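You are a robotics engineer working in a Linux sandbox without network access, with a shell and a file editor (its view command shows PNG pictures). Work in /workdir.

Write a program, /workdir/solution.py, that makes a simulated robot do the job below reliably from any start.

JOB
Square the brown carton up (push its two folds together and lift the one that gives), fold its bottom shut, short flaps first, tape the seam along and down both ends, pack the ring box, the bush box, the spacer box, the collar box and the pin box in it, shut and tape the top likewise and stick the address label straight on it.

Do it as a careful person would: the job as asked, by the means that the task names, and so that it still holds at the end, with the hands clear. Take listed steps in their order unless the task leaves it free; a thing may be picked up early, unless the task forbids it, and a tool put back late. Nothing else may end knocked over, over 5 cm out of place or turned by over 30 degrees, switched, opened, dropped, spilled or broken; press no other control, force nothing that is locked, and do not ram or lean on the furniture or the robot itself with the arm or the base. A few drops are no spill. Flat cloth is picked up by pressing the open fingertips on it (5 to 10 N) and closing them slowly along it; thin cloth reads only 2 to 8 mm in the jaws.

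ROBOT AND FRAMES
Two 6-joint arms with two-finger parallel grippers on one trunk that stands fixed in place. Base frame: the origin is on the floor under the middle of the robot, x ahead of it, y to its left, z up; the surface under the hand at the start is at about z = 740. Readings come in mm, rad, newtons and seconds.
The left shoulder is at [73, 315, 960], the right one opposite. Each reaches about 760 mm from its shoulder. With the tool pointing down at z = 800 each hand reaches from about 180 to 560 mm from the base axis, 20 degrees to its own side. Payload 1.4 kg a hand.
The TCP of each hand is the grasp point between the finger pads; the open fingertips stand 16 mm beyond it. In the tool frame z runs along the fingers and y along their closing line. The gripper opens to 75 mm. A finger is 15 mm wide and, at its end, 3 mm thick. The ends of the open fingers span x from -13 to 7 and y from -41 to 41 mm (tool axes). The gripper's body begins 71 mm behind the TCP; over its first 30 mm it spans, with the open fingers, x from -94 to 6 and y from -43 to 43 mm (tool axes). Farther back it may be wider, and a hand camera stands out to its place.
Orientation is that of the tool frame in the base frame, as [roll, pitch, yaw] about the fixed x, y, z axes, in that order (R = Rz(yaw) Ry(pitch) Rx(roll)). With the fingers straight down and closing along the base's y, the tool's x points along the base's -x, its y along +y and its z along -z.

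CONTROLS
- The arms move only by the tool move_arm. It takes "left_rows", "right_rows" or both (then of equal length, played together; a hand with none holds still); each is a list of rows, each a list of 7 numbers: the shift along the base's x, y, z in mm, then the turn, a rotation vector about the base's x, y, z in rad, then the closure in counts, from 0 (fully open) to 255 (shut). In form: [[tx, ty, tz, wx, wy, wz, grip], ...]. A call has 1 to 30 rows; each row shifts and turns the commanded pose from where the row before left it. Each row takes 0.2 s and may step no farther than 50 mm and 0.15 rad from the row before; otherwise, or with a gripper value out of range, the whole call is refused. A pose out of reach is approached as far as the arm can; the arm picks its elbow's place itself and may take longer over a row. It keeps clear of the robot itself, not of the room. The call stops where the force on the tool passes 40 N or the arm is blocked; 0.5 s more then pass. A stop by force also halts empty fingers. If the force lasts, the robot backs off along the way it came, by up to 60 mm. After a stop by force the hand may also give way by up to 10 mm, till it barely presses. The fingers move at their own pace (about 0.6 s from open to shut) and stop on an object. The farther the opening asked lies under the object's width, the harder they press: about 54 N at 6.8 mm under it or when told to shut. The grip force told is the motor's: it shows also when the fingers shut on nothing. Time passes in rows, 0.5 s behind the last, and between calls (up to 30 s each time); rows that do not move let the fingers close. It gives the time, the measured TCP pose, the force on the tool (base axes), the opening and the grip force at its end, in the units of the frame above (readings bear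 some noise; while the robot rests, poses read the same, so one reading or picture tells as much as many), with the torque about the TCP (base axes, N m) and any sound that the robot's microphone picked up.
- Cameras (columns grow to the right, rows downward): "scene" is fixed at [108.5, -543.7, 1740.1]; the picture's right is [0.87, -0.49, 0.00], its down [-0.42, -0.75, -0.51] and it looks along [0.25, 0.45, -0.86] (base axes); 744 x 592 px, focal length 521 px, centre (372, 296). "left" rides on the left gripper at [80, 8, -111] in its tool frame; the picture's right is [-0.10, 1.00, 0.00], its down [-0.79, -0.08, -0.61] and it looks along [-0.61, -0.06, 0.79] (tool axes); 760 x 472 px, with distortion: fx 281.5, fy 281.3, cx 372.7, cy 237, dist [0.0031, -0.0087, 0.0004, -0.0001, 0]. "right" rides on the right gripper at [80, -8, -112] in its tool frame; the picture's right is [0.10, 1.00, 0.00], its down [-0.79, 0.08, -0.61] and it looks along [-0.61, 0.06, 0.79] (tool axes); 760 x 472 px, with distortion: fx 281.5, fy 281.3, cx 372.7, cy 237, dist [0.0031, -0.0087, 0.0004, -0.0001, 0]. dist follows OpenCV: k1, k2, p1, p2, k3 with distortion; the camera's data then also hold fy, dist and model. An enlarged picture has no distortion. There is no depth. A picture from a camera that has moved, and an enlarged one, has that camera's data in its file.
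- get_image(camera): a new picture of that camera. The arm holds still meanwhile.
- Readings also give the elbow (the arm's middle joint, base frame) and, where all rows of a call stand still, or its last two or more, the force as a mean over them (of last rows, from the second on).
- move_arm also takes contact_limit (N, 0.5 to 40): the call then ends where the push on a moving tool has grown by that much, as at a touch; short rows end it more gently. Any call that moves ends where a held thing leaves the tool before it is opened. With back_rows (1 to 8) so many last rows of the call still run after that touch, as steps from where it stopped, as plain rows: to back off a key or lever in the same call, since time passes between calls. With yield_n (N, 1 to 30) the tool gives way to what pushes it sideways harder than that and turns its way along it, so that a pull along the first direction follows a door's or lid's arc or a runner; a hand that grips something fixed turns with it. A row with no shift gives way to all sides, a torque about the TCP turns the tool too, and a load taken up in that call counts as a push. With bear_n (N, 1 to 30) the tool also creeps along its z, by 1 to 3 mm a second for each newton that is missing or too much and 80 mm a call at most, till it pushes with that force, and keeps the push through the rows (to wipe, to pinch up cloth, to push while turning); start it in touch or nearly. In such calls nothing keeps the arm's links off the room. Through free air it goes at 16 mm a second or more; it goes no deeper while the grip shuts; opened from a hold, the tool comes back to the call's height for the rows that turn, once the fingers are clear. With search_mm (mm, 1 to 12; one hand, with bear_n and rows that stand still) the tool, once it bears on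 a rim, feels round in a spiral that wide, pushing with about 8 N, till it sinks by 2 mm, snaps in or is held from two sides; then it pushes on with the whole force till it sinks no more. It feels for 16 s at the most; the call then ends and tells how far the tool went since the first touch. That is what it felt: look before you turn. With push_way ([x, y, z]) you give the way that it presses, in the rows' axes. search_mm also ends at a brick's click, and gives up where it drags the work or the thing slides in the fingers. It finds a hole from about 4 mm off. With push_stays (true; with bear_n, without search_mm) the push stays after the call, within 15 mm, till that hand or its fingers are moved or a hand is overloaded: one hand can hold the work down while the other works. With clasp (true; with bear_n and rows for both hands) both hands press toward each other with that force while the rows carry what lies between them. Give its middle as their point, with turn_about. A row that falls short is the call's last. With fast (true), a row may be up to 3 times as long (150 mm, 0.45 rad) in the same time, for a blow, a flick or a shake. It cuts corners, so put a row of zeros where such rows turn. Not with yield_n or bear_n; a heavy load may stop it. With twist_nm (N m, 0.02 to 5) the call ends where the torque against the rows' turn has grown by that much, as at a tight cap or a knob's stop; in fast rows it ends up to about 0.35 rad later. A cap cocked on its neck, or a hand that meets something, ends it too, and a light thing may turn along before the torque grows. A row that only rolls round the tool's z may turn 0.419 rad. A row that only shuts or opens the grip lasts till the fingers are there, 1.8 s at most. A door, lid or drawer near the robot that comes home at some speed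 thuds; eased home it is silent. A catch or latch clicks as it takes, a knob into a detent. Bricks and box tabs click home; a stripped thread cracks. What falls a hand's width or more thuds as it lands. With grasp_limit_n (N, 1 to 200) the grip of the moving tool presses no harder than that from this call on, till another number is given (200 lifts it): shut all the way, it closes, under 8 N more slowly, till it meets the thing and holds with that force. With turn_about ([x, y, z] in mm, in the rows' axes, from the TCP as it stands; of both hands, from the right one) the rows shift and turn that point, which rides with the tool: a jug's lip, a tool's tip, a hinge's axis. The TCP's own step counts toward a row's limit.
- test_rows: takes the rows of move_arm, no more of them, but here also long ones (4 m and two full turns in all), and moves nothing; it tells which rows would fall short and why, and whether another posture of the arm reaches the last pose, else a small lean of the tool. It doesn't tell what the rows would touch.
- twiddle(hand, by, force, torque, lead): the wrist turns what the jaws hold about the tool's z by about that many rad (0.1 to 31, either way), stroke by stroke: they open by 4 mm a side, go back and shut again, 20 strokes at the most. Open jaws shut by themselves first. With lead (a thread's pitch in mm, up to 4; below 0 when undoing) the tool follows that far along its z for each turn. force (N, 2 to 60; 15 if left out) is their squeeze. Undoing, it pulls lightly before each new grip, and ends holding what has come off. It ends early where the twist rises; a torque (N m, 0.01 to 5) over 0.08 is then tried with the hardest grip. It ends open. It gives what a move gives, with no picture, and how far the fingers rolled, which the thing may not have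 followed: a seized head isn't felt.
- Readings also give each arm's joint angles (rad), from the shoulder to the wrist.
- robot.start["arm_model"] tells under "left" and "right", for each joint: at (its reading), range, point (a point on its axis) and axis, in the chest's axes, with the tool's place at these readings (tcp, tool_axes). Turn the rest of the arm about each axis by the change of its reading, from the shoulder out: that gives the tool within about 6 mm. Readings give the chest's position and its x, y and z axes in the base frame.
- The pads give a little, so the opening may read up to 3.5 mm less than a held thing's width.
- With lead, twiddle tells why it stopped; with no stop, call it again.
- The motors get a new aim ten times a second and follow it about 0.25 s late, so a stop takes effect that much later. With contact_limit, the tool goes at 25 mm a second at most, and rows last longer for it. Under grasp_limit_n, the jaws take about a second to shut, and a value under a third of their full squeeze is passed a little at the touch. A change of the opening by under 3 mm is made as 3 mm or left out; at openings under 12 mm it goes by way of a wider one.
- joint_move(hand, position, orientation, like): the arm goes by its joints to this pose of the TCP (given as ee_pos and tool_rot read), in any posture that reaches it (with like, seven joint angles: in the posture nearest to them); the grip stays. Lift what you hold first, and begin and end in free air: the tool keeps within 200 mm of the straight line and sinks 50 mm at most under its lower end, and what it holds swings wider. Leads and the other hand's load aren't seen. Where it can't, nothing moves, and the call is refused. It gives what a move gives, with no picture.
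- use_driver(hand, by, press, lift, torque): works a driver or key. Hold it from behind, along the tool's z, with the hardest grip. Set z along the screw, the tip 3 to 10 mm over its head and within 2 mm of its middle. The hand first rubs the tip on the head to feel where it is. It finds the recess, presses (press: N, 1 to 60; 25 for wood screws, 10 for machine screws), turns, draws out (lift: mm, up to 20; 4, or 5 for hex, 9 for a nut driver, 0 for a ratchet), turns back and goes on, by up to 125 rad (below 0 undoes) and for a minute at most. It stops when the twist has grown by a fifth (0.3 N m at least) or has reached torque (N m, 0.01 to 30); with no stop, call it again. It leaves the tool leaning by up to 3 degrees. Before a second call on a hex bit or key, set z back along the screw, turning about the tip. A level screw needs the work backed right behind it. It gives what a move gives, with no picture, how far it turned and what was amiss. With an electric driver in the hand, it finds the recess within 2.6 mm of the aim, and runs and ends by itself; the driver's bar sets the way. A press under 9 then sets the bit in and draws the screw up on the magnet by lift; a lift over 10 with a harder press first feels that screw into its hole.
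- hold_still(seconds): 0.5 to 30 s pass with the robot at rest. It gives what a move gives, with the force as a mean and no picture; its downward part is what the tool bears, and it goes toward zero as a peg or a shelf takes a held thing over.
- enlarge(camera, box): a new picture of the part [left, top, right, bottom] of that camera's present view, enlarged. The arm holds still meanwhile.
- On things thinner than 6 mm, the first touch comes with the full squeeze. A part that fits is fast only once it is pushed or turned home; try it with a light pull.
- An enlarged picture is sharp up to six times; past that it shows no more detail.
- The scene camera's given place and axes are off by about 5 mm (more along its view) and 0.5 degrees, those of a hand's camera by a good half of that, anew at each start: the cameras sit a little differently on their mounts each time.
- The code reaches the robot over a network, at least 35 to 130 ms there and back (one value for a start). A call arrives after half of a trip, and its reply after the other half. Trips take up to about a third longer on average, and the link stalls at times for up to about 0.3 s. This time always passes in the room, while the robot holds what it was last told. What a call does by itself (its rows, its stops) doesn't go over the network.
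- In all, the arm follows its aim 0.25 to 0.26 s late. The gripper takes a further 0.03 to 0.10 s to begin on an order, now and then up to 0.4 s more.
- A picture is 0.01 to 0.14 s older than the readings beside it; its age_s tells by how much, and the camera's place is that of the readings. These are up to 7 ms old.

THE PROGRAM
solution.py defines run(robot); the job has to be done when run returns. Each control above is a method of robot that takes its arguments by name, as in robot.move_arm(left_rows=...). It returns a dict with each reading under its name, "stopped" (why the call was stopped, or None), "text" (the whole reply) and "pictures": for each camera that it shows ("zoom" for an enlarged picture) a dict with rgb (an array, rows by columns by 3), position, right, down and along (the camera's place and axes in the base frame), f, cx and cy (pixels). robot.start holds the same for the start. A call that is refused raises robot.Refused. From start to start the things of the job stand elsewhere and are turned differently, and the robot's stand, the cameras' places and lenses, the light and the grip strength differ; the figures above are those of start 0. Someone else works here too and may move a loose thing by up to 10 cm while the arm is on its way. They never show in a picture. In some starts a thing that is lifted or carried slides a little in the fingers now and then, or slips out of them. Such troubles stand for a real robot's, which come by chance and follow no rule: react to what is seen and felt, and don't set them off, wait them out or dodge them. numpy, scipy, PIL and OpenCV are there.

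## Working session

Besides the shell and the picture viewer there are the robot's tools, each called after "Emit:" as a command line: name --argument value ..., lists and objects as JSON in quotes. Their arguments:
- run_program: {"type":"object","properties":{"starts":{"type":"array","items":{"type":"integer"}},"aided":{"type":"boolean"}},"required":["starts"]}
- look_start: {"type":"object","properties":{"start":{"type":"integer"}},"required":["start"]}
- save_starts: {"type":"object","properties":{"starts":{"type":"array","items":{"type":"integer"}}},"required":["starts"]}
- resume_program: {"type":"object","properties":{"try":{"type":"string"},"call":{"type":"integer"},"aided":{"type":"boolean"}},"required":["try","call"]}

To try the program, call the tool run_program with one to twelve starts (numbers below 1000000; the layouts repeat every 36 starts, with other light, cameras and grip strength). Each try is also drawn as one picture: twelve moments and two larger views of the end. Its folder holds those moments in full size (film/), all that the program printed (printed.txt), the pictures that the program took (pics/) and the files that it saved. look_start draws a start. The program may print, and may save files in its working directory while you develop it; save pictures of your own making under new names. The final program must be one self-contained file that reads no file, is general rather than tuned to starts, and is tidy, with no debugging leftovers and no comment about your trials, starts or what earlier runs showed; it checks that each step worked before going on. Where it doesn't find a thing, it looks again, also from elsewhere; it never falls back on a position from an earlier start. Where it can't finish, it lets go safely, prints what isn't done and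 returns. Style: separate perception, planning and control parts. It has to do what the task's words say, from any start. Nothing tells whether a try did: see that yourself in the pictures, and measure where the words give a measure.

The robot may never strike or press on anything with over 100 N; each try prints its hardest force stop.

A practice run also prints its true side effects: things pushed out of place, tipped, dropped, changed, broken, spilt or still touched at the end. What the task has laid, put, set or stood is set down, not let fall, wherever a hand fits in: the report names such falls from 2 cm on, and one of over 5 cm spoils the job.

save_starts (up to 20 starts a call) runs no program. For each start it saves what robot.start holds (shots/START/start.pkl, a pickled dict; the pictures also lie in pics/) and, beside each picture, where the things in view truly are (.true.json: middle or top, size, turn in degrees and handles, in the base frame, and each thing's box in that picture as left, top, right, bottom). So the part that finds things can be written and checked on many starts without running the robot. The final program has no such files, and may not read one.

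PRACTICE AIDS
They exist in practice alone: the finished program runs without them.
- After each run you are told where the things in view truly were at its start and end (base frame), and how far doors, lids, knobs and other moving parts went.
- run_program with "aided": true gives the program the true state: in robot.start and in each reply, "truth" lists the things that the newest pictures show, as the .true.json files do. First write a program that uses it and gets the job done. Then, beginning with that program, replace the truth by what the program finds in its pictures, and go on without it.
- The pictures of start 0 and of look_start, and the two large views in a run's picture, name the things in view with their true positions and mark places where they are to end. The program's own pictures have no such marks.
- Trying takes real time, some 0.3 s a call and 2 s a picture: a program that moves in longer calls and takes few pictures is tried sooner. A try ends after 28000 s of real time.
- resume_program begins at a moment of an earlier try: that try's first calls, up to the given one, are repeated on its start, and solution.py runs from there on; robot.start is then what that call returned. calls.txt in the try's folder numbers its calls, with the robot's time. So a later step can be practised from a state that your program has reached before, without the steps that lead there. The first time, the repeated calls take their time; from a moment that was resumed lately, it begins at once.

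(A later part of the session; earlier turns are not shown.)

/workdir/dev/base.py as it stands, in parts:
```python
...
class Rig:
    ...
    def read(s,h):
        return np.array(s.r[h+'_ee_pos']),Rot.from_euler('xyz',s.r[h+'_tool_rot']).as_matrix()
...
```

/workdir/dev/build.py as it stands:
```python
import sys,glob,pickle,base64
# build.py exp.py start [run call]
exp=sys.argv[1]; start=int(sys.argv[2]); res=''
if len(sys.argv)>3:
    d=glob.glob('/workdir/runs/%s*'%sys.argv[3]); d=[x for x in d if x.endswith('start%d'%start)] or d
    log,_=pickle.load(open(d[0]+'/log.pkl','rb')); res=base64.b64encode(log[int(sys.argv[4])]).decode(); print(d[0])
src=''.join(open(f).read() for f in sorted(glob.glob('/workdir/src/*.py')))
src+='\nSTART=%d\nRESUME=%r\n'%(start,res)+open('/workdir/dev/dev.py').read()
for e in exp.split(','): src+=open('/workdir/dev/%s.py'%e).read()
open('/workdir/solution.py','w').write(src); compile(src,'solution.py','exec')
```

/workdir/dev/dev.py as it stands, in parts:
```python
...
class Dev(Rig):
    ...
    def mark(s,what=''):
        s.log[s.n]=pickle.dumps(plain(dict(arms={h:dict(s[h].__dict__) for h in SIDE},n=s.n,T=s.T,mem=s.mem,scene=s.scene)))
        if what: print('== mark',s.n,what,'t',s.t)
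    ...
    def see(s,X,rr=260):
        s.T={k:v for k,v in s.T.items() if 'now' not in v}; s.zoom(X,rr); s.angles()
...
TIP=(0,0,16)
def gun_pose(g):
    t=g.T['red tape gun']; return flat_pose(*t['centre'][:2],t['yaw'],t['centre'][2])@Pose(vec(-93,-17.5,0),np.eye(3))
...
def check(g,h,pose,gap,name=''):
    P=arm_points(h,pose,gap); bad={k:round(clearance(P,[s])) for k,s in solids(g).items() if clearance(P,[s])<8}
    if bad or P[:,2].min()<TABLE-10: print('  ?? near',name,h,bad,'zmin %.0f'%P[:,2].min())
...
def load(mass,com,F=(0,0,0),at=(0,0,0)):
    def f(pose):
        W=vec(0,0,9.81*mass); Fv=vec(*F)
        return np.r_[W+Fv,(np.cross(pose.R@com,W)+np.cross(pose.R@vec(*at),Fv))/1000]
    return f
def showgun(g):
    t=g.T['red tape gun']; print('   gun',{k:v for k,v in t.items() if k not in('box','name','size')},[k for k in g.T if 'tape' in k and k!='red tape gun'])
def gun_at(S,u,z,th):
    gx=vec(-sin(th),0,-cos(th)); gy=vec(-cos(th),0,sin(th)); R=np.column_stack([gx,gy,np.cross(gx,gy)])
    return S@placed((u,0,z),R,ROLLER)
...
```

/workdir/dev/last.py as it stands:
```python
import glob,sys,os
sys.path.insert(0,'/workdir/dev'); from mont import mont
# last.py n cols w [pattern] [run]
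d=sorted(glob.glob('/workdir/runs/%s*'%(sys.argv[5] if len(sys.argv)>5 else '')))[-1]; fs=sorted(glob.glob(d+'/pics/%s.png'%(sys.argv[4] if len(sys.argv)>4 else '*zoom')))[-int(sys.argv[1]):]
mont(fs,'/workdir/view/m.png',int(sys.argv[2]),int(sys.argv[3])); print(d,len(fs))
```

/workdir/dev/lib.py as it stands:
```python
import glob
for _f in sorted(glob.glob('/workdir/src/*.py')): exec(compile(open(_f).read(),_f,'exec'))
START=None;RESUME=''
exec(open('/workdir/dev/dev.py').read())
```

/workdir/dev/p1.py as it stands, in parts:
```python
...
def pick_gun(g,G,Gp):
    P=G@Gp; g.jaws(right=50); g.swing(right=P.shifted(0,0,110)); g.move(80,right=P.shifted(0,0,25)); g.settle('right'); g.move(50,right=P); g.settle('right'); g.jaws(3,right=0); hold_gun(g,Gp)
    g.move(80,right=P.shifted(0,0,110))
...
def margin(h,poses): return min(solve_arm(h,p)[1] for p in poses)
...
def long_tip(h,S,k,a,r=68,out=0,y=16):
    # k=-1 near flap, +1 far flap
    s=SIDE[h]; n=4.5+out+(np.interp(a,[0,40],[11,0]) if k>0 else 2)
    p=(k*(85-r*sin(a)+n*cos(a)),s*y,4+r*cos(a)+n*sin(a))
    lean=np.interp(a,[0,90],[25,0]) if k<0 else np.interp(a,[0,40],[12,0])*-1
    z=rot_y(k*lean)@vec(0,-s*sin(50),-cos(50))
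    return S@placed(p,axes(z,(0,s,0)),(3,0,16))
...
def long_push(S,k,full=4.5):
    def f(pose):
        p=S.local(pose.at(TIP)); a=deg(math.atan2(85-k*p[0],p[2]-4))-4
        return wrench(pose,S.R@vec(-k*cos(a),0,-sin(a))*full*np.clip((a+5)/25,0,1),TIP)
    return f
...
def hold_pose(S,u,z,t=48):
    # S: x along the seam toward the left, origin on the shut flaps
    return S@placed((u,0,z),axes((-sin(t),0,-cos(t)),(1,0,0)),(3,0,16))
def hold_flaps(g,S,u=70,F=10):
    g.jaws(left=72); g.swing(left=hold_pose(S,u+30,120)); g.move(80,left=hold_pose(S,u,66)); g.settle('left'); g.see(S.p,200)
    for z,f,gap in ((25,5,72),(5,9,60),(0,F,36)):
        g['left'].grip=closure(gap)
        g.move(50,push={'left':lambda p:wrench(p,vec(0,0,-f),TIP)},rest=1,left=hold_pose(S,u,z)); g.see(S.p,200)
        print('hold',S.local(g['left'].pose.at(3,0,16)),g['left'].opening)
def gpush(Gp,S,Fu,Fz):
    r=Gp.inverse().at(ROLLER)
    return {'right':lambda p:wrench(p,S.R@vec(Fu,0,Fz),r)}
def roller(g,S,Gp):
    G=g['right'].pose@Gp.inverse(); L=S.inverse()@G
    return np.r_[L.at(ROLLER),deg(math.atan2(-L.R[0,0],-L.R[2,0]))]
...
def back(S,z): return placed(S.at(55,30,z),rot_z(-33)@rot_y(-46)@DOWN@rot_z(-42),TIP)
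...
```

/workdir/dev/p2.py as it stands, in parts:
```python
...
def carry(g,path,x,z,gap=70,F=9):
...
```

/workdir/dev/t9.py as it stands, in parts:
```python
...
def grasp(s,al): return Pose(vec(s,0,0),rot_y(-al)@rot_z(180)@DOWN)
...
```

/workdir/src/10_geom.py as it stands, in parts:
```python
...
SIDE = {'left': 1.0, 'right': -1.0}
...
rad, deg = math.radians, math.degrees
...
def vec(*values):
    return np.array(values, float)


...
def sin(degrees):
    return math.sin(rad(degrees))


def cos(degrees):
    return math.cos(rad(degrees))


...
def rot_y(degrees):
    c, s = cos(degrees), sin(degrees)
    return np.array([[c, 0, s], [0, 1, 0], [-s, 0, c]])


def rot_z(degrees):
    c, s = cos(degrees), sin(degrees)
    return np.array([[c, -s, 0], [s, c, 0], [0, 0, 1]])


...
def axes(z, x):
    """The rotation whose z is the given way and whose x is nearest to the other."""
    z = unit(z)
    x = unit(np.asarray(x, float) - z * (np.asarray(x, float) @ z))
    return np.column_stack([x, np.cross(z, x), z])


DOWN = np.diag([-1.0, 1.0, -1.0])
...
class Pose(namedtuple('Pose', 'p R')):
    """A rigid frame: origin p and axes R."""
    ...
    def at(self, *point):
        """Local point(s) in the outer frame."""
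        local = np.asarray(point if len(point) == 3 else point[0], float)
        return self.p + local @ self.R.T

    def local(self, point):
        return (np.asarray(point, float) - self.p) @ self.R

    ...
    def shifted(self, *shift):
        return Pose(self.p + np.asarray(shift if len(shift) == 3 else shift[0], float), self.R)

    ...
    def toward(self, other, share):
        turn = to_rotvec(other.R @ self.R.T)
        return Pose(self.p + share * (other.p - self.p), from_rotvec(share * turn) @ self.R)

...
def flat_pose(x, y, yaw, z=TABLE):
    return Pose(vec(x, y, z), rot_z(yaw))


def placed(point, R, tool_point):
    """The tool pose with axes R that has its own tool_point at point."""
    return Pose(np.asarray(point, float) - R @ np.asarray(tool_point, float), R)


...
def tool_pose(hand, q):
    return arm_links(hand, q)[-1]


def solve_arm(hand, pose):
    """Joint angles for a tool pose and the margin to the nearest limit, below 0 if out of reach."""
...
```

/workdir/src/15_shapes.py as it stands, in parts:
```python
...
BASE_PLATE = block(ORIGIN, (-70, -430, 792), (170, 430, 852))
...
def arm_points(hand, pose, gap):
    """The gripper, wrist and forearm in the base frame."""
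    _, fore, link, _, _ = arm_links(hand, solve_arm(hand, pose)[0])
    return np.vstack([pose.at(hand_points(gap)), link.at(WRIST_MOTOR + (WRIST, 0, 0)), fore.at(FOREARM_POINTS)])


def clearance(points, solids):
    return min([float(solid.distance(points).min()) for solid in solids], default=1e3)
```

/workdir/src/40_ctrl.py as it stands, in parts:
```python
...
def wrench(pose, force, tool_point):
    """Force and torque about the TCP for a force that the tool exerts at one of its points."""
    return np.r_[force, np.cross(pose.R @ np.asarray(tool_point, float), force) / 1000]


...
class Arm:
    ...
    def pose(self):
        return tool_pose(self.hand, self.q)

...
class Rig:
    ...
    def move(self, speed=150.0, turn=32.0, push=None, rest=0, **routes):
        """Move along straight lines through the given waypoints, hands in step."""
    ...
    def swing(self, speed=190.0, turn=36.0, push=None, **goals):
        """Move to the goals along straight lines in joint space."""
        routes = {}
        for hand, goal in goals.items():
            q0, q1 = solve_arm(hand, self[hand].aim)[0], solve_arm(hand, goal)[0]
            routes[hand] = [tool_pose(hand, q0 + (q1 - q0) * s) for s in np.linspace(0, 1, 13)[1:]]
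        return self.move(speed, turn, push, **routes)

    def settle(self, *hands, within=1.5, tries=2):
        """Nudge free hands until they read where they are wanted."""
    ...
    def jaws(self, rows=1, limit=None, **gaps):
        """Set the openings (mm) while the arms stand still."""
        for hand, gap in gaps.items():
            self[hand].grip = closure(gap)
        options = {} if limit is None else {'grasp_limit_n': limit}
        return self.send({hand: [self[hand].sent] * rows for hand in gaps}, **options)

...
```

```bash
cd /workdir && python3 dev/last.py 6 3 520; python3 - <<'E'
import pickle
log,calls=pickle.load(open('/workdir/runs/047_start6/log.pkl','rb'))
for n,name,r in calls[:12]:
    print(n,name,r.get('time_s'),r.get('left_ee_pos'),r.get('left_force'),r.get('left_finger_gap'),r.get('stopped'),[ (t['centre']) for t in r.get('truth') or [] if t['name']=='ring box'])
print(calls[3][2]['text'])
E
```

```text
/workdir/runs/047_start6 6
288 move_arm 431.9 [394.7, 259.2, 952.9] [-1.3, -0.7, -4.2] 0.0 None [[533.0, 234.0, 760.0]]
289 move_arm 438.0 [527.0, 238.4, 888.1] [-10.4, -0.3, -0.6] 74.6 None [[533.0, 234.0, 760.0]]
290 move_arm 439.8 [530.9, 238.0, 808.7] [0.0, -0.2, 3.5] 74.6 None [[478.0, 242.0, 760.0]]
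291 move_arm 441.2 [532.8, 236.9, 807.8] [6.8, -0.6, -0.5] 74.6 None [[478.0, 242.0, 760.0]]
292 move_arm 442.5 [532.3, 238.0, 809.5] [3.7, 1.5, -3.5] 74.6 None [[478.0, 242.0, 760.0]]
293 move_arm 443.9 [533.6, 238.8, 794.2] [-2.8, 0.6, 9.4] 74.6 None [[478.0, 242.0, 760.0]]
294 move_arm 445.5 [524.2, 235.8, 793.7] [-4.5, 0.7, 9.4] 0.0 None [[493.0, 241.0, 761.0]]
295 move_arm 447.4 [532.4, 236.5, 890.5] [-0.6, 0.1, -4.5] 0.0 None [[492.0, 241.0, 760.0]]
296 hold_still 448.5 [530.6, 236.6, 891.3] [-0.7, -1.2, -4.0] 0.0 None [[492.0, 241.0, 760.0]]
297 move_arm 454.6 [414.3, 261.8, 936.8] [8.5, -1.2, 1.9] 0.0 None [[492.0, 241.0, 760.0]]
298 move_arm 456.8 [419.0, 105.2, 898.6] [-8.4, 7.5, -2.4] 0.0 None [[492.0, 241.0, 760.0]]
299 move_arm 458.2 [428.0, 98.7, 897.2] [-7.0, 5.2, -1.7] 0.0 None [[492.0, 241.0, 760.0]]
time_s: 441.2
left_ee_pos: [532.8, 236.9, 807.8]
left_tool_rot: [-3.141, 0.002, -1.44]
left_force: [6.8, -0.6, -0.5]
left_moment: [-0.04, 0.08, -0.04]
left_finger_gap: 74.6
left_grasp_force: 0.1
left_joint angles: [0.042, 0.902, 0.0, 1.213, 1.028, 1.573, 1.744]
left_elbow: [287.1, 290.0, 1124.2]
right_ee_pos: [393.1, -210.7, 965.5]
right_tool_rot: [-3.141, 0.421, -1.616]
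right_force: [-0.9, 1.5, -4.6]
right_moment: [-0.05, -0.09, -0.08]
right_finger_gap: 0.0
right_grasp_force: 41.2
right_joint angles: [0.183, 0.222, 0.0, 1.623, 1.196, 1.161, -1.323]
right_elbow: [137.0, -286.0, 1217.9]
left joints allow a turn about the tool's z of: [3.84, -0.175]
chest position: [-0.0, -0.0, 960.0]
chest axes: [[1.0, 0.0, 0.0], [0.0, 1.0, 0.0], [0.0, 0.0, 1.0]]
stops so far: 6
```

View /workdir/view/m.png

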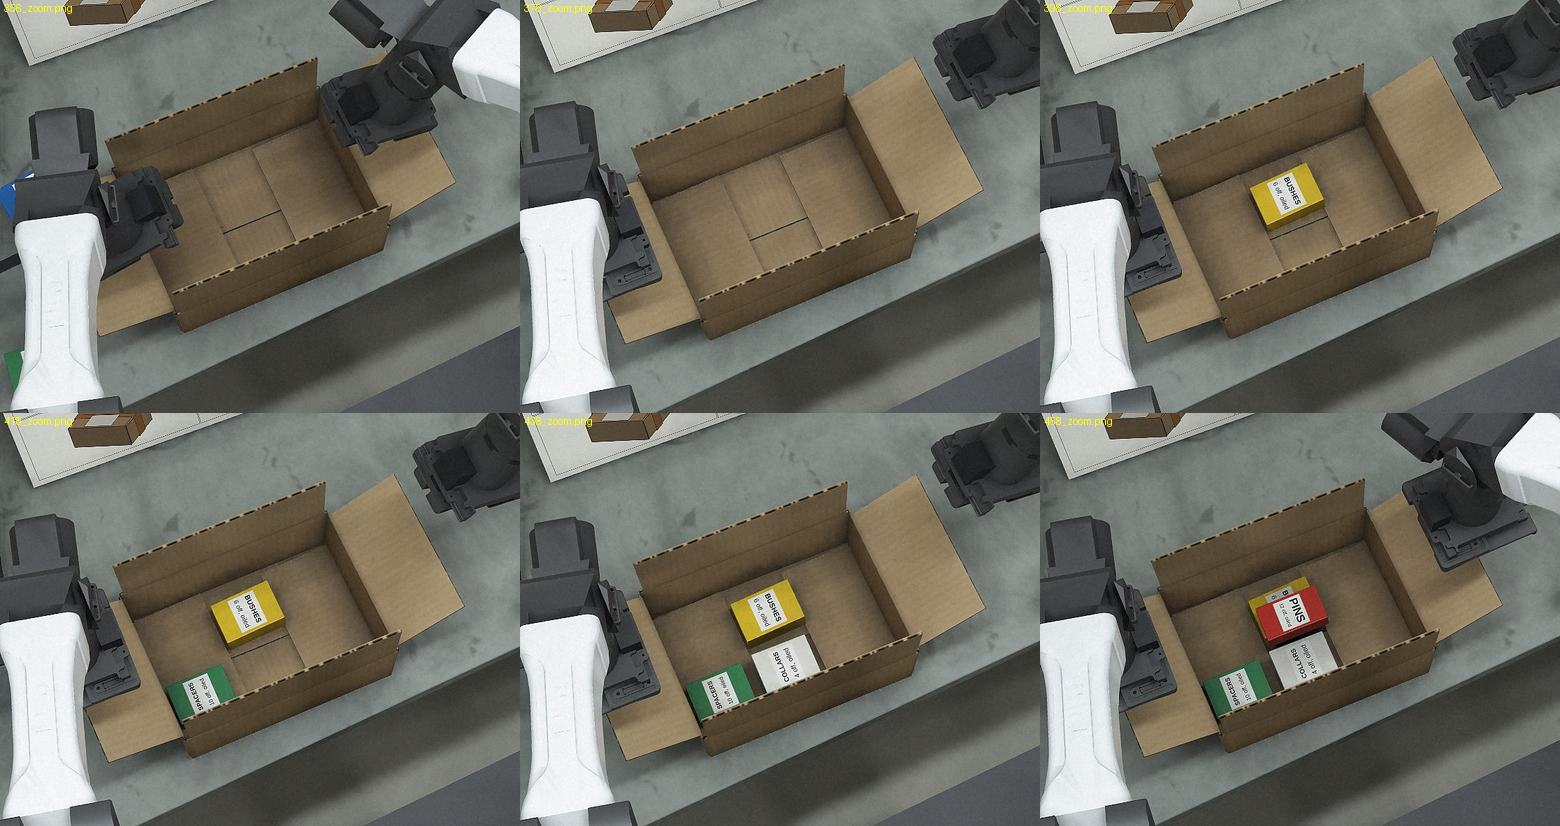

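```bash
cd /workdir && cat >> dev/p2.py <<'E'
def short_tip(h,S,a,out=0,w=0):
    s=SIDE[h]; t=np.interp(a,[-90,0,110,172],[76,55,42,2]); n=4.5+out; r=np.interp(a,[-90,0,90,120,160],[70,62,54,54,62])
    p=(w,s*(120-r*sin(a)+n*cos(a)),r*cos(a)+n*sin(a))
    R=rot_y(-np.interp(a,[0,100],[18,0]))@axes((0,-s*sin(t),-cos(t)),(0,s,0))
    return S@placed(p,R,(np.interp(a,[0,90,150],[-6,3,6]),0,16))
def flap_push(S,s,full=2.8,a0=0):
    def f(pose):
        p=S.local(pose.at(TIP)); a=deg(math.atan2(120-s*p[1],p[2])); a+=360*(a<-130)
        return wrench(pose,S.R@vec(0,-s*cos(a),-sin(a))*full*np.clip((a-a0)/60,0,1),TIP)
    return f
E
cat > dev/e42.py <<'E'
@guarded
def run(g):
    g.say=False
    S=flat_pose(400,22,-3,839); W={'left':28,'right':0}
    both=lambda a,**k:{h:short_tip(h,S,a,w=W[h]*np.clip(a/60,0,1),**k) for h in SIDE}
    for h in SIDE: print(h,[round(solve_arm(h,both(a)[h])[1]) for a in range(-90,180,30)]); check(g,h,both(-90)[h],0)
    g.jaws(left=0,right=0); g.swing(**{h:p.shifted(0,SIDE[h]*45,60) for h,p in both(-90).items()}); g.move(80,**{h:[p.shifted(0,SIDE[h]*40,0),p] for h,p in both(-90).items()}); g.see(S.p,260)
    push={h:flap_push(S,s,3,-70) for h,s in SIDE.items()}
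    for a0,a1 in ((-90,-45),(-45,0),(0,97)):
        g.move(70,push=push,**{h:[both(a)[h] for a in np.linspace(a0,a1,7)] for h in SIDE}); g.see(S.p,260)
    h='right'
    g.move(70,push={h:flap_push(S,-1,5)},right=[both(a)[h] for a in np.linspace(97,177,8)]); g.see(S.p,200)
    g.move(70,right=[both(a)[h] for a in np.linspace(177,75,8)]+[both(75)[h].shifted(0,-70,50)]); g.see(S.p,200); g.mark('shorts')
    ks={'left':1,'right':-1}; long=lambda h,a,**k:long_tip(h,S,ks[h],a,**k)
    g.move(right=[g[h].aim.shifted(0,-60,0),long(h,0,out=30).shifted(0,-130,10),long(h,0,out=20)]); g.settle(h); g.see(S.p,200)
    g.move(70,push={h:long_push(S,-1,4)},right=[long(h,a) for a in np.linspace(0,42,6)]); g.see(S.p,200); g.mark('locked')
    h='left'; a=g[h].aim
    g.move(80,left=[a.shifted(0,15,12),a.shifted(0,110,45)]); g.see(S.p,200)
    g.move(left=[long(h,0,out=30).shifted(0,135,10),long(h,0,out=20)]); g.settle(h); g.see(S.p,200)
    g.move(70,push={h:long_push(S,1,4)},left=[long(h,a) for a in np.linspace(0,42,6)]); g.see(S.p,200)
    g.move(70,push={h:long_push(S,ks[h],6) for h in SIDE},rest=1,**{h:[long(h,a) for a in np.linspace(42,95,6)] for h in SIDE}); g.see(S.p,200)
    g.move(70,**{h:[long(h,a) for a in np.linspace(90,30,6)]+[long(h,30).shifted(0,SIDE[h]*90,50)] for h in SIDE}); g.see(S.p,200); g.mark('creased')
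E
python3 dev/build.py p1,p2,e42 6 047 383
```

```text
/workdir/runs/047_start6
```

Emit:
resume_program --try "047_start6" --call 383 --aided true

```text
start 6: the program ran to its end; ended at 657 s after 32 calls; force stops 0; side effects: none; picture: runs/048_start6/film.png
truly, at the start (base frame, mm): brown carton middle [502.0, 14.0, 742.0], turned -88.0 degrees; ring box middle [533.0, 234.0, 760.0], turned -174.0 degrees; brown carton inside top [457.0, 13.0, 828.0], turned -88.0 degrees; bush box middle [364.0, 417.0, 757.0], turned -82.0 degrees; spacer box middle [357.0, 302.0, 755.0], turned 174.0 degrees; collar box middle [513.0, 358.0, 756.0], turned 44.0 degrees; pin box middle [321.0, -524.0, 754.0], turned 103.0 degrees; address label middle [632.0, 310.0, 815.0], turned -103.0 degrees; red tape gun middle [484.0, -373.0, 769.0], turned -3.0 degrees; brown carton right bottom flap middle [417.0, -193.0, 745.0], turned to -0.0 degrees (shut 90.0, open 0.0); brown carton back bottom flap middle [412.0, -158.0, 752.0], turned to 0.0 degrees (shut 90.0, open 0.0); delivery note pad middle [530.0, 470.0, 746.0], turned -93.0 degrees; twine spool middle [610.0, -570.0, 785.0], turned -90.0 degrees; brown carton back wall middle [506.0, -156.0, 752.0], turned to 178.0 degrees (shut 90.0, open 0.0); brown carton right top flap middle [597.0, -188.0, 745.0], turned to -0.0 degrees (shut 90.0, open 0.0)
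truly, at the end (base frame, mm): brown carton middle [486.0, 22.0, 792.0], turned -92.0 degrees; ring box middle [492.0, 241.0, 760.0], turned -175.0 degrees; brown carton inside top [399.0, 25.0, 748.0], turned -92.0 degrees; bush box middle [434.0, 21.0, 762.0], turned 180.0 degrees; pin box middle [417.0, 20.0, 793.0], turned 178.0 degrees; address label middle [632.0, 310.0, 815.0], turned -103.0 degrees; brown carton left top flap middle [403.0, 102.0, 841.0], turned to 88.2 degrees (shut 90.0, open 0.0); brown carton front top flap middle [455.0, 23.0, 873.0], turned to 45.3 degrees (shut 90.0, open 0.0); brown carton back top flap middle [342.0, 23.0, 874.0], turned to 44.2 degrees (shut 90.0, open 0.0); brown carton right top flap middle [395.0, -56.0, 837.0], turned to 92.8 degrees (shut 90.0, open 0.0); brown carton left wall middle [403.0, 145.0, 792.0], turned to 88.6 degrees (shut 90.0, open 0.0); brown carton right wall middle [394.0, -99.0, 792.0], turned to 88.6 degrees (shut 90.0, open 0.0); brown carton back wall middle [312.0, 25.0, 792.0], turned to 91.4 degrees (shut 90.0, open 0.0); brown carton left bottom flap middle [403.0, 102.0, 745.0], turned to 89.7 degrees (shut 90.0, open 0.0); brown carton right bottom flap middle [395.0, -55.0, 745.0], turned to 89.7 degrees (shut 90.0, open 0.0); brown carton front bottom flap middle [443.0, 23.0, 742.0], turned to 90.0 degrees (shut 90.0, open 0.0)
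truly, parts that move: brown carton right bottom flap turns from 90 (shut) to 0 (open) degrees: -0 at the start, -0 to 90 on the way, 89.7 at the end; brown carton back bottom flap turns from 90 (shut) to 0 (open) degrees: 0 at the start, 0 to 90 on the way, 90 at the end; brown carton back wall turns from 90 (shut) to 0 (open) degrees: 178 at the start, 91.4 to 178 on the way, 91.4 at the end; brown carton right top flap turns from 90 (shut) to 0 (open) degrees: -0 at the start, -62 to 172 on the way, 92.8 at the end; brown carton left top flap turns from 90 (shut) to 0 (open) degrees: -66.7 at the start, -66.7 to 97.5 on the way, 88.2 at the end; brown carton left wall turns from 90 (shut) to 0 (open) degrees: 88 at the start, 88 to 88.6 on the way, 88.6 at the end; brown carton right wall turns from 90 (shut) to 0 (open) degrees: 88 at the start, 88 to 88.6 on the way, 88.6 at the end; brown carton back top flap turns from 90 (shut) to 0 (open) degrees: 0.8 at the start, -1.1 to 88 on the way, 44.2 at the end
left [-34, -10, 13, 30, 39, 43, 46, 49, 45]
right [11, 19, 29, 41, 47, 50, 51, 58, 51]
  !! reach left [374.4 256.5 876.4] [  -3.    32.4   91.8   82.9   56.6 -121.3] -3.3
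  !! reach right [ 368.8 -212.9  874.8] [  -5.6   26.   108.8   66.9   33.9 -119.9] -1.9
  !! reach left [411.4 268.7 832.6] [ -19.9   51.5   94.2   87.5   22.6 -163.9] -45.9
  !! reach right [ 389.8 -224.7  832.6] [ -14.    36.4  117.7   51.8   14.8 -135.2] -17.2
   #387 lb=90 rb=90 bt=-1 lt=-66 rt=-62 bw=92 lw=88 rw=88 [487.0, 21.0, 792.0] [240.0, 101.0, 4.0] -93.0 90
  !! reach left [411.4 228.7 832.6] [ -13.6   46.4  101.4   73.9   17.9 -151.6] -33.7
   #389 lb=90 rb=90 bt=-1 ft=-1 lt=-43 rt=-37 lw=88 rw=88 [487.0, 21.0, 792.0] [240.0, 101.0, 4.0] -93.0 90
   #391 lb=90 rb=90 bt=-1 ft=-1 lt=2 rt=4 lw=88 rw=88 [487.0, 21.0, 792.0] [240.0, 101.0, 4.0] -93.0 90
   #393 lb=90 rb=90 bt=-1 ft=-1 lt=96 rt=84 lw=88 rw=88 [487.0, 21.0, 792.0] [240.0, 101.0, 4.0] -93.0 90
   #395 bb=90 lb=90 rb=90 ft=-1 lt=96 rt=172 lw=88 rw=88 [487.0, 21.0, 792.0] [240.0, 101.0, 4.0] -93.0 90
   #397 fb=90 lb=90 bt=-1 ft=-1 lt=97 rt=93 lw=88 rw=88 [487.0, 21.0, 792.0] [240.0, 101.0, 4.0] -93.0 90
== mark 397 shorts t 633.5
   #401 bb=90 fb=90 lb=90 bt=-1 ft=-1 lt=98 bw=92 lw=88 [487.0, 21.0, 792.0] [240.0, 101.0, 4.0] -93.0 90
   #403 fb=90 lb=90 bt=35 ft=-1 lt=98 rt=93 bw=92 lw=88 [487.0, 21.0, 792.0] [240.0, 101.0, 4.0] -93.0 90
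== mark 403 locked t 641.4
   #405 bb=90 bt=35 ft=-1 lt=83 rt=93 bw=92 lw=88 rw=88 [487.0, 21.0, 792.0] [240.0, 101.0, 4.0] -93.0 90
   #409 bb=90 rb=90 bt=35 ft=-1 lt=83 rt=93 bw=92 rw=88 [487.0, 21.0, 792.0] [240.0, 101.0, 4.0] -93.0 90
   #411 bb=90 bt=34 ft=10 lt=84 rt=93 bw=92 lw=88 rw=88 [486.0, 22.0, 792.0] [240.0, 101.0, 4.0] -92.0 90
   #413 fb=90 bt=88 ft=90 lt=90 rt=93 bw=91 lw=89 rw=89 [486.0, 22.0, 792.0] [240.0, 101.0, 4.0] -92.0 90
   #415 lb=90 bt=44 ft=45 lt=88 rt=93 bw=91 lw=89 rw=89 [486.0, 22.0, 792.0] [240.0, 101.0, 4.0] -92.0 90
== mark 415 creased t 657.0
```

```bash
cd /workdir && cat > dev/t17.py <<'E'
exec(open('/workdir/dev/lib.py').read()); exec(open('/workdir/dev/p1.py').read()); exec(open('/workdir/dev/p2.py').read())
import itertools
def G(s,lean): return Pose(vec(s,0,0),rot_y(lean)@rot_z(180)@DOWN)
print(grasp(45,1).R, G(45,20).R)
def seq(te): return [(-165,-50,-15),(-136,-50,-15),(-138,40,-15),(-115,12,-12),(-50,12,-10),(0,12,0),(60,12,15),(110,12,30),(150,18,60),(150,-14,te),(136,-52,te),(165,-45,te)]
for top in (931,849):
  res=[]
  for x,y,yaw,te,lean in itertools.product((440,470),(-90,-60,-30,0),(90,100,110),(70,80,88),(-15,0,15,30)):
    S=flat_pose(x,y,yaw,top); Gp=G(45,lean)
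    P=[gun_at(S,*p)@Gp for p in seq(te)]
    m=[solve_arm('right',p)[1] for p in P]
    if min(m)<2: continue
    c=min(clearance(arm_points('right',p,20),[BASE_PLATE]) for p in P[-3:])
    ml=margin('left',[hold_pose(S,0,0),hold_pose(S,30,100),back(S,0),back(S,50)])
    res.append((round(min(min(m),c/2,ml)),x,y,yaw,te,lean,round(min(m)),int(np.argmin(m)),round(c),round(ml)))
  res.sort(reverse=True); print(top); 
  for r in res[:14]: print(r)
  print([r for r in res if r[5]==0][:8])
E
python3 dev/t17.py
```

```text
[[ 1. -0.  0.]
 [-0. -1.  0.]
 [ 0.  0. -1.]] [[ 0.9 -0.  -0.3]
 [-0.  -1.   0. ]
 [-0.3  0.  -0.9]]
931
(31, 470, -60, 110, 70, 0, 31, 11, 92, 37)
(29, 470, -90, 110, 70, 0, 32, 11, 92, 29)
(29, 440, -90, 110, 70, 0, 29, 11, 93, 42)
(28, 440, -60, 110, 70, 0, 28, 11, 92, 46)
(28, 440, -90, 110, 80, 0, 28, 11, 55, 42)
(27, 470, -60, 110, 80, 0, 30, 11, 54, 37)
(27, 470, -90, 110, 80, 0, 31, 11, 55, 29)
(27, 440, -60, 110, 80, 0, 27, 11, 54, 46)
(24, 440, -30, 110, 70, 0, 24, 11, 92, 46)
(23, 440, -90, 100, 70, 0, 23, 11, 92, 30)
(20, 470, -30, 110, 70, 0, 20, 11, 92, 43)
(18, 470, -90, 110, 70, -15, 18, 11, 107, 29)
(17, 440, -90, 100, 80, 0, 17, 11, 54, 30)
(16, 470, -90, 110, 80, -15, 16, 11, 71, 29)
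[(31, 470, -60, 110, 70, 0, 31, 11, 92, 37), (29, 470, -90, 110, 70, 0, 32, 11, 92, 29), (29, 440, -90, 110, 70, 0, 29, 11, 93, 42), (28, 440, -60, 110, 70, 0, 28, 11, 92, 46), (28, 440, -90, 110, 80, 0, 28, 11, 55, 42), (27, 470, -60, 110, 80, 0, 30, 11, 54, 37), (27, 470, -90, 110, 80, 0, 31, 11, 55, 29), (27, 440, -60, 110, 80, 0, 27, 11, 54, 46)]
849
(18, 470, -90, 110, 70, -15, 18, 11, 42, 58)
(15, 440, -90, 110, 70, -15, 15, 11, 30, 55)
(14, 440, -60, 110, 70, -15, 14, 11, 30, 50)
(11, 470, -60, 110, 70, -15, 11, 11, 43, 56)
(11, 470, -90, 100, 70, 0, 20, 11, 22, 45)
(7, 440, -90, 110, 70, 0, 22, 1, 13, 55)
(6, 470, -60, 110, 70, 0, 24, 1, 11, 56)
(6, 470, -90, 110, 70, 0, 24, 1, 13, 58)
(6, 440, -60, 110, 70, 0, 21, 1, 12, 50)
(5, 470, -30, 110, 70, 0, 20, 11, 10, 51)
(5, 470, -90, 100, 80, 0, 7, 11, 9, 45)
(5, 440, -30, 110, 70, 0, 21, 1, 10, 45)
(5, 440, -60, 100, 70, 0, 6, 11, 10, 50)
(5, 440, -90, 100, 70, 0, 19, 1, 11, 55)
[(11, 470, -90, 100, 70, 0, 20, 11, 22, 45), (7, 440, -90, 110, 70, 0, 22, 1, 13, 55), (6, 470, -60, 110, 70, 0, 24, 1, 11, 56), (6, 470, -90, 110, 70, 0, 24, 1, 13, 58), (6, 440, -60, 110, 70, 0, 21, 1, 12, 50), (5, 470, -30, 110, 70, 0, 20, 11, 10, 51), (5, 470, -90, 100, 80, 0, 7, 11, 9, 45), (5, 440, -30, 110, 70, 0, 21, 1, 10, 45)]
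```

```bash
cd /workdir && cat > dev/e43.py <<'E'
@guarded
def run(g):
    g.say=False
    C=flat_pose(399,23,-2,794); goal=flat_pose(460,-70,18,794)
    g.move(**{h:g[h].aim.shifted(0,90*s,20) for h,s in SIDE.items()})
    carry(g,[C]+[C.toward(goal,t) for t in (.01,.33,.66,1)]+[goal],0,20,F=12); g.mark('shifted')
    g.move(**{h:g[h].aim.shifted(0,60*s,80) for h,s in SIDE.items()})
    g.see(vec(400,-200,780),330); t=g.T['brown carton inside']; S=flat_pose(t['top'][0],t['top'][1]-2,t['yaw']+180,849); g.mem['S']=S; print(S.p,S.yaw)
    G=gun_pose(g); Gp=grasp(45,1); pick_gun(g,G,Gp); g.see(G.p); showgun(g); g.mark('gun')
    g.move(right=g['right'].aim.shifted(0,0,60))
    g.swing(right=gun_at(S,-215,10,-15)@Gp); g.settle('right'); print(roller(g,S,Gp))
    hold_flaps(g,S,0,10); g.mark('held')
    def go(v,Fu,Fz,*pts,rest=0,see=True):
        g.move(v,push=gpush(Gp,S,Fu,Fz),rest=rest,right=[gun_at(S,*p)@Gp for p in pts]); print(g.n,pts[-1],roller(g,S,Gp),g['right'].force)
        if see: g.see(S.at(pts[-1][0]*.5,0,0),170)
    go(80,0,0,(-160,-52,-15),see=False); g.settle('right'); g.mark('ready')
    go(30,7,0,(-136,-52,-15),rest=2)
    go(30,7,0,(-136,-12,-15))
    go(30,0,0,(-142,0,-15),(-138,25,-15),(-116,25,-15),see=False)
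    go(30,0,-6,(-114,12,-12),rest=1)
    go(40,0.5,-6,(-55,12,-10)); g.mark('run')
E
python3 dev/build.py p1,p2,e43 6 048 415
```

```text
/workdir/runs/048_start6
```

Emit:
resume_program --try "048_start6" --call 415 --aided true

```text
start 6: the program ran to its end; ended at 738 s after 53 calls; force stops 0; side effects: order carton back top is still touched; order carton front top is still touched; order gun is still touched; picture: runs/049_start6/film.png
truly, at the start (base frame, mm): brown carton middle [502.0, 14.0, 742.0], turned -88.0 degrees; ring box middle [533.0, 234.0, 760.0], turned -174.0 degrees; brown carton inside top [457.0, 13.0, 828.0], turned -88.0 degrees; bush box middle [364.0, 417.0, 757.0], turned -82.0 degrees; spacer box middle [357.0, 302.0, 755.0], turned 174.0 degrees; collar box middle [513.0, 358.0, 756.0], turned 44.0 degrees; pin box middle [321.0, -524.0, 754.0], turned 103.0 degrees; address label middle [632.0, 310.0, 815.0], turned -103.0 degrees; red tape gun middle [484.0, -373.0, 769.0], turned -3.0 degrees; brown carton right bottom flap middle [417.0, -193.0, 745.0], turned to -0.0 degrees (shut 90.0, open 0.0); brown carton back bottom flap middle [412.0, -158.0, 752.0], turned to 0.0 degrees (shut 90.0, open 0.0); delivery note pad middle [530.0, 470.0, 746.0], turned -93.0 degrees; twine spool middle [610.0, -570.0, 785.0], turned -90.0 degrees; brown carton back wall middle [506.0, -156.0, 752.0], turned to 178.0 degrees (shut 90.0, open 0.0); brown carton right top flap middle [597.0, -188.0, 745.0], turned to -0.0 degrees (shut 90.0, open 0.0)
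truly, at the end (base frame, mm): brown carton middle [526.0, -41.0, 792.0], turned -73.0 degrees; ring box middle [492.0, 241.0, 760.0], turned -175.0 degrees; bush box middle [477.0, -58.0, 762.0], turned -161.0 degrees; spacer box middle [388.0, 2.0, 762.0], turned 16.0 degrees; collar box middle [411.0, -72.0, 761.0], turned 18.0 degrees; pin box middle [461.0, -64.0, 793.0], turned -164.0 degrees; address label middle [632.0, 310.0, 815.0], turned -103.0 degrees; brown carton front top flap middle [484.0, -53.0, 843.0], turned to 89.6 degrees (shut 90.0, open 0.0); brown carton back top flap middle [402.0, -82.0, 843.0], turned to 90.3 degrees (shut 90.0, open 0.0); brown carton left top flap middle [421.0, 8.0, 839.0], turned to 90.0 degrees (shut 90.0, open 0.0); red tape gun middle [488.0, -247.0, 957.0], turned -153.0 degrees; brown carton right top flap middle [465.0, -144.0, 837.0], turned to 92.8 degrees (shut 90.0, open 0.0); brown carton back wall middle [361.0, -95.0, 792.0], turned to 91.4 degrees (shut 90.0, open 0.0); brown carton front bottom flap middle [484.0, -54.0, 742.0], turned to 90.0 degrees (shut 90.0, open 0.0); brown carton back bottom flap middle [402.0, -82.0, 742.0], turned to 90.0 degrees (shut 90.0, open 0.0); brown carton left wall middle [408.0, 49.0, 792.0], turned to 88.6 degrees (shut 90.0, open 0.0)
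truly, parts that move: brown carton right bottom flap turns from 90 (shut) to 0 (open) degrees: -0 at the start, -0 to 89.8 on the way, 89.7 at the end; brown carton back bottom flap turns from 90 (shut) to 0 (open) degrees: 0 at the start, 0 to 90 on the way, 90 at the end; brown carton back wall turns from 90 (shut) to 0 (open) degrees: 178 at the start, 91.4 to 178 on the way, 91.4 at the end; brown carton right top flap turns from 90 (shut) to 0 (open) degrees: -0 at the start, -61.6 to 172 on the way, 92.8 at the end; brown carton left top flap turns from 90 (shut) to 0 (open) degrees: -66.4 at the start, -66.4 to 97.5 on the way, 90 at the end; brown carton left wall turns from 90 (shut) to 0 (open) degrees: 88 at the start, 88 to 88.6 on the way, 88.6 at the end; brown carton right wall turns from 90 (shut) to 0 (open) degrees: 88 at the start, 88 to 88.6 on the way, 88.6 at the end; brown carton left bottom flap turns from 90 (shut) to 0 (open) degrees: 89.8 at the start, 89.7 to 89.8 on the way, 89.7 at the end
lt=88 rt=93 lw=89 rw=89 [530.0, -43.0, 792.0] [240.0, 101.0, 4.0] -72.0 90
   #429 lb=90 rb=90 bt=44 ft=45 lt=88 rt=93 lw=89 rw=89 [530.0, -43.0, 792.0] [240.0, 101.0, 4.0] -72.0 90
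== mark 429 shifted t 678.6
   #431 lb=90 rb=90 bt=44 lt=88 rt=93 lw=89 rw=89 [530.0, -43.0, 792.0] [240.0, 101.0, 4.0] -72.0 90
[448. -72. 849.] 108.0
  !! reach right [ 345.5 -371.5  879. ] [  -6.4    4.7  123.4   51.9   90.  -117.4] 0.5
  !! reach right [ 345.5 -371.5  794. ] [  -6.4   16.2  132.8   31.    90.  -117.4] 0.5
  !! reach right [ 345.5 -371.5  769. ] [  -6.4   20.9  134.3   24.8   90.  -117.4] 0.5
  !! reach right [ 345.5 -371.5  879. ] [  -6.4    4.7  123.4   51.9   90.  -117.4] 0.5
   #441 lb=90 bt=44 ft=45 lt=88 rt=93 lw=89 rw=89 [530.0, -43.0, 792.0] [240.0, 101.0, 4.0] -72.0 90
   gun {'centre': [379.0, -407.0, 880.0], 'yaw': -69.0, 'tilt': 1, 'foot_top_z': [849.0, 911.0], 'handles': [[329.0, -327.0, 881.0]]} []
== mark 441 gun t 698.4
  !! reach right [ 345.5 -371.5  939. ] [  -6.4    0.7  113.3   66.    90.  -117.4] 0.5
[-212.5    1.8   10.5  -15.6]
   #450 lb=90 bt=44 ft=41 lt=88 rt=93 bw=91 lw=89 [531.0, -51.0, 792.0] [240.0, 101.0, 4.0] -72.0 90
   #452 lb=90 bt=65 ft=66 lt=89 rt=93 bw=91 lw=89 [531.0, -51.0, 792.0] [240.0, 101.0, 4.0] -72.0 90
hold [ 7.4  4.2 16.9] 70.2
   #454 lb=90 bt=85 ft=84 lt=90 rt=93 bw=91 lw=89 [531.0, -51.0, 792.0] [240.0, 101.0, 4.0] -72.0 90
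hold [ 5.5  3.6 -2.6] 60.2
   #456 lb=90 bt=90 ft=89 lt=90 rt=93 bw=91 lw=89 [531.0, -51.0, 792.0] [240.0, 101.0, 4.0] -72.0 90
hold [ 5.5  3.2 -7.8] 36.2
== mark 456 held t 721.5
457 (-160, -52, -15) [-163.3    1.3  -49.8  -14.9] [ 0.1 -1.2  0.8]
== mark 459 ready t 726.2
  !! 460 heard: rip
460 (-136, -52, -15) [-141.2   -4.7  -44.4  -14.1] [  8.5 -10.   -7.2]
   #461 lb=90 bt=90 ft=90 lt=90 rt=93 bw=91 lw=89 [531.0, -51.0, 792.0] [240.0, 101.0, 4.0] -72.0 90
  !! 462 heard: rip
462 (-136, -12, -15) [-129.4    4.   -14.6  -16. ] [  2.   -7.3 -10.3]
   #463 bb=90 fb=90 bt=90 ft=90 lt=90 rt=93 bw=91 [526.0, -41.0, 792.0] [240.0, 101.0, 4.0] -73.0 90
464 (-116, 25, -15) [-122.1    0.    27.9  -14.4] [ 8.  -1.6 -4.1]
  !! 465 heard: rip
465 (-114, 12, -12) [-132.7   27.3  -27.    -9.2] [ 0.6 -1.2 -1. ]
   #466 bb=90 fb=90 bt=90 ft=90 lt=90 rt=93 bw=91 [526.0, -41.0, 792.0] [240.0, 101.0, 4.0] -73.0 90
467 (-55, 12, -10) [-128.7   30.8  -34.5    0.2] [ 9.8 -6.7 -4.5]
   #468 bb=90 fb=90 bt=90 ft=90 lt=90 rt=93 bw=91 [526.0, -41.0, 792.0] [240.0, 101.0, 4.0] -73.0 90
== mark 468 run t 737.9
```

```bash
cd /workdir && python3 dev/last.py 6 3 560; head -8 runs/049_start6/printed.txt
```

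```text
/workdir/runs/049_start6 6
clasp {'left': (np.float64(2.7463342906739427), 35, 50), 'right': (np.float64(18.47957053231481), 40, 50)}
   #425 lb=90 rb=90 bt=44 ft=45 lt=88 rt=93 lw=89 rw=89 [530.0, -43.0, 792.0] [240.0, 101.0, 4.0] -72.0 90
   #429 lb=90 rb=90 bt=44 ft=45 lt=88 rt=93 lw=89 rw=89 [530.0, -43.0, 792.0] [240.0, 101.0, 4.0] -72.0 90
== mark 429 shifted t 678.6
   #431 lb=90 rb=90 bt=44 lt=88 rt=93 lw=89 rw=89 [530.0, -43.0, 792.0] [240.0, 101.0, 4.0] -72.0 90
[448. -72. 849.] 108.0
  !! reach right [ 345.5 -371.5  879. ] [  -6.4    4.7  123.4   51.9   90.  -117.4] 0.5
  !! reach right [ 345.5 -371.5  794. ] [  -6.4   16.2  132.8   31.    90.  -117.4] 0.5
```

View /workdir/view/m.png

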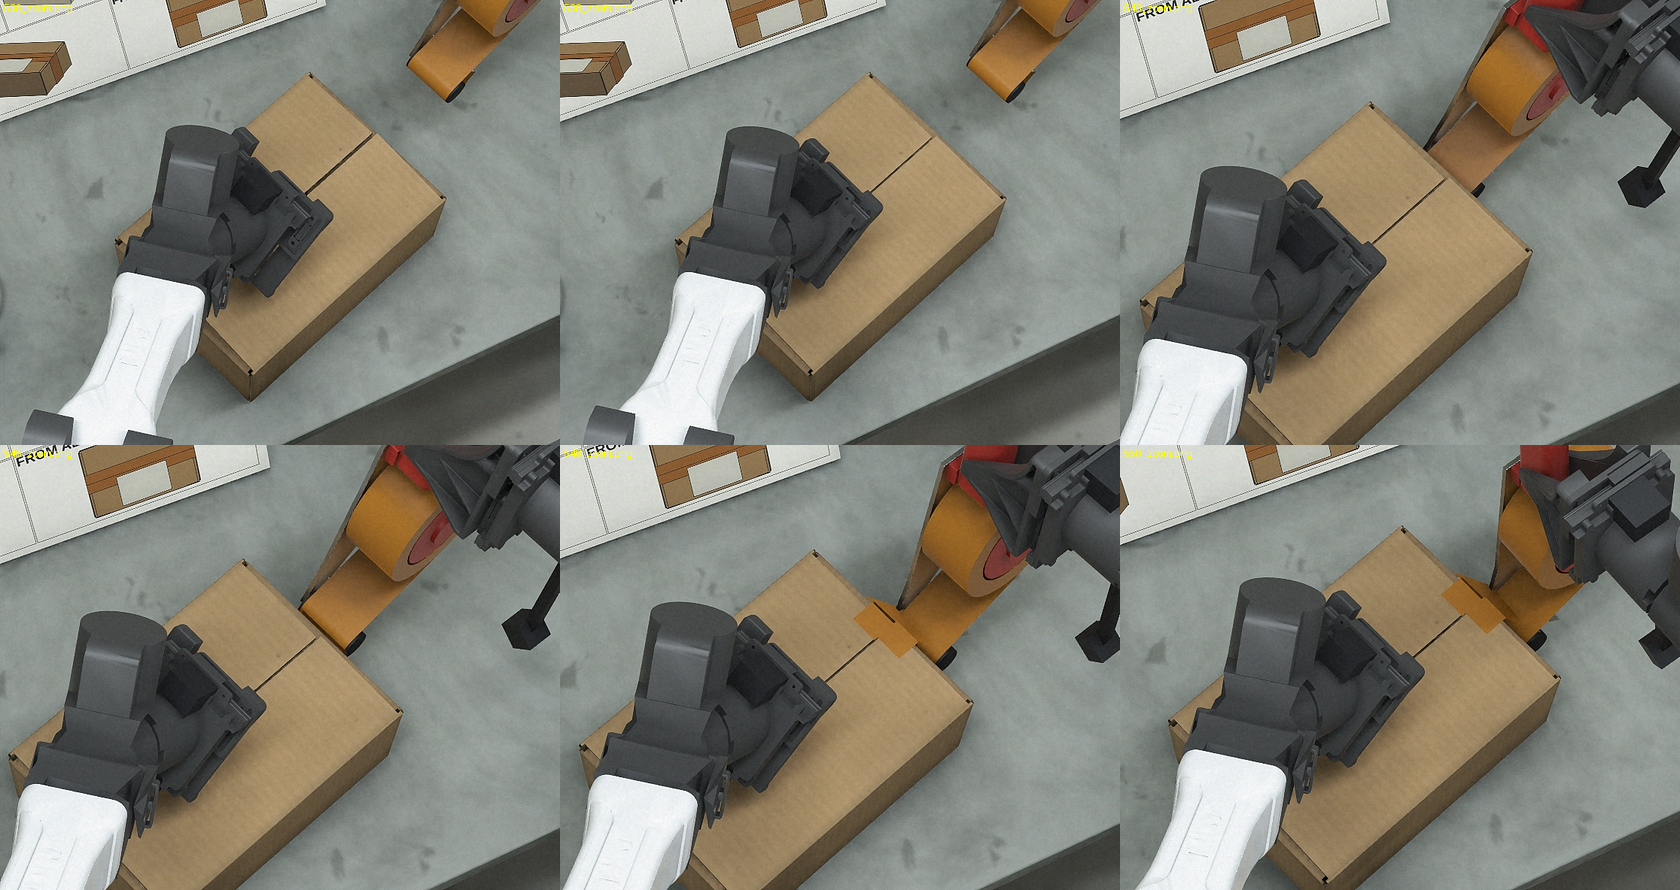

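```bash
cd /workdir && cat >> dev/p2.py <<'E'
def seam(g,top):
    t=g.T['brown carton']; Y=flat_pose(*t['centre'][:2],t['yaw']+90,top); sgn=1 if top<900 else -1
    return Y@Pose(vec(-87*sgn,0,0),rot_z(90))
E
cat > dev/e44.py <<'E'
@guarded
def run(g):
    g.say=False
    S0=g.mem['S']; S=seam(g,845); print(S.p,S.yaw); Gp=grasp(45,1)
    def go(v,Fu,Fz,*pts,rest=0,see=False,left=None):
        push=gpush(Gp,S,Fu,Fz); kw={}
        if left: kw['left']=left[0]; push['left']=lambda p:wrench(p,S.R@vec(-0.8*Fu,0,-left[1]),TIP)
        g.move(v,push=push,rest=rest,right=[gun_at(S,*p)@Gp for p in pts],**kw); print(g.n,pts[-1],roller(g,S,Gp))
        if see: g.see(S.at(pts[-1][0]*.5,0,0),170)
    H=(g['left'].aim,10)
    go(30,0,0,(-140,-52,-15))
    go(30,6.5,0,(-135,-52,-15),rest=1,left=H)
    go(30,6.5,0,(-135,-10,-15),left=H,see=True)
    go(30,6,0,(-135,16,-15),left=H)
    go(60,0,0,(-103,14,-15),left=H,see=True)
    go(30,0,-5.5,(-103,12,-12),rest=1)
    go(40,0.5,-5.5,(-55,12,-10),see=True); g.mark('run')
    g.move(60,left=[hold_pose(S,15,15),hold_pose(S,60,50)])
    g.move(left=[hold_pose(S,200,60)]); g.swing(left=tool_pose('left',vec(-60,20,85,75,90,-50))); g.see(S.p,170); g.mark('free')
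    go(40,0.5,-5.5,(0,12,0),(60,12,15),(114,12,30),see=True); g.mark('end')
    go(40,0,0,(116,18,30),(145,16,55),(146,-16,70),(137,-16,70)); g.mark('round')
    go(30,-6.5,0,(135,-16,70),rest=1,see=True)
    go(30,-6.5,0,(135,-54,70),see=True)
E
python3 dev/build.py p1,p2,e44 6 049 459
```

```text
/workdir/runs/049_start6
```

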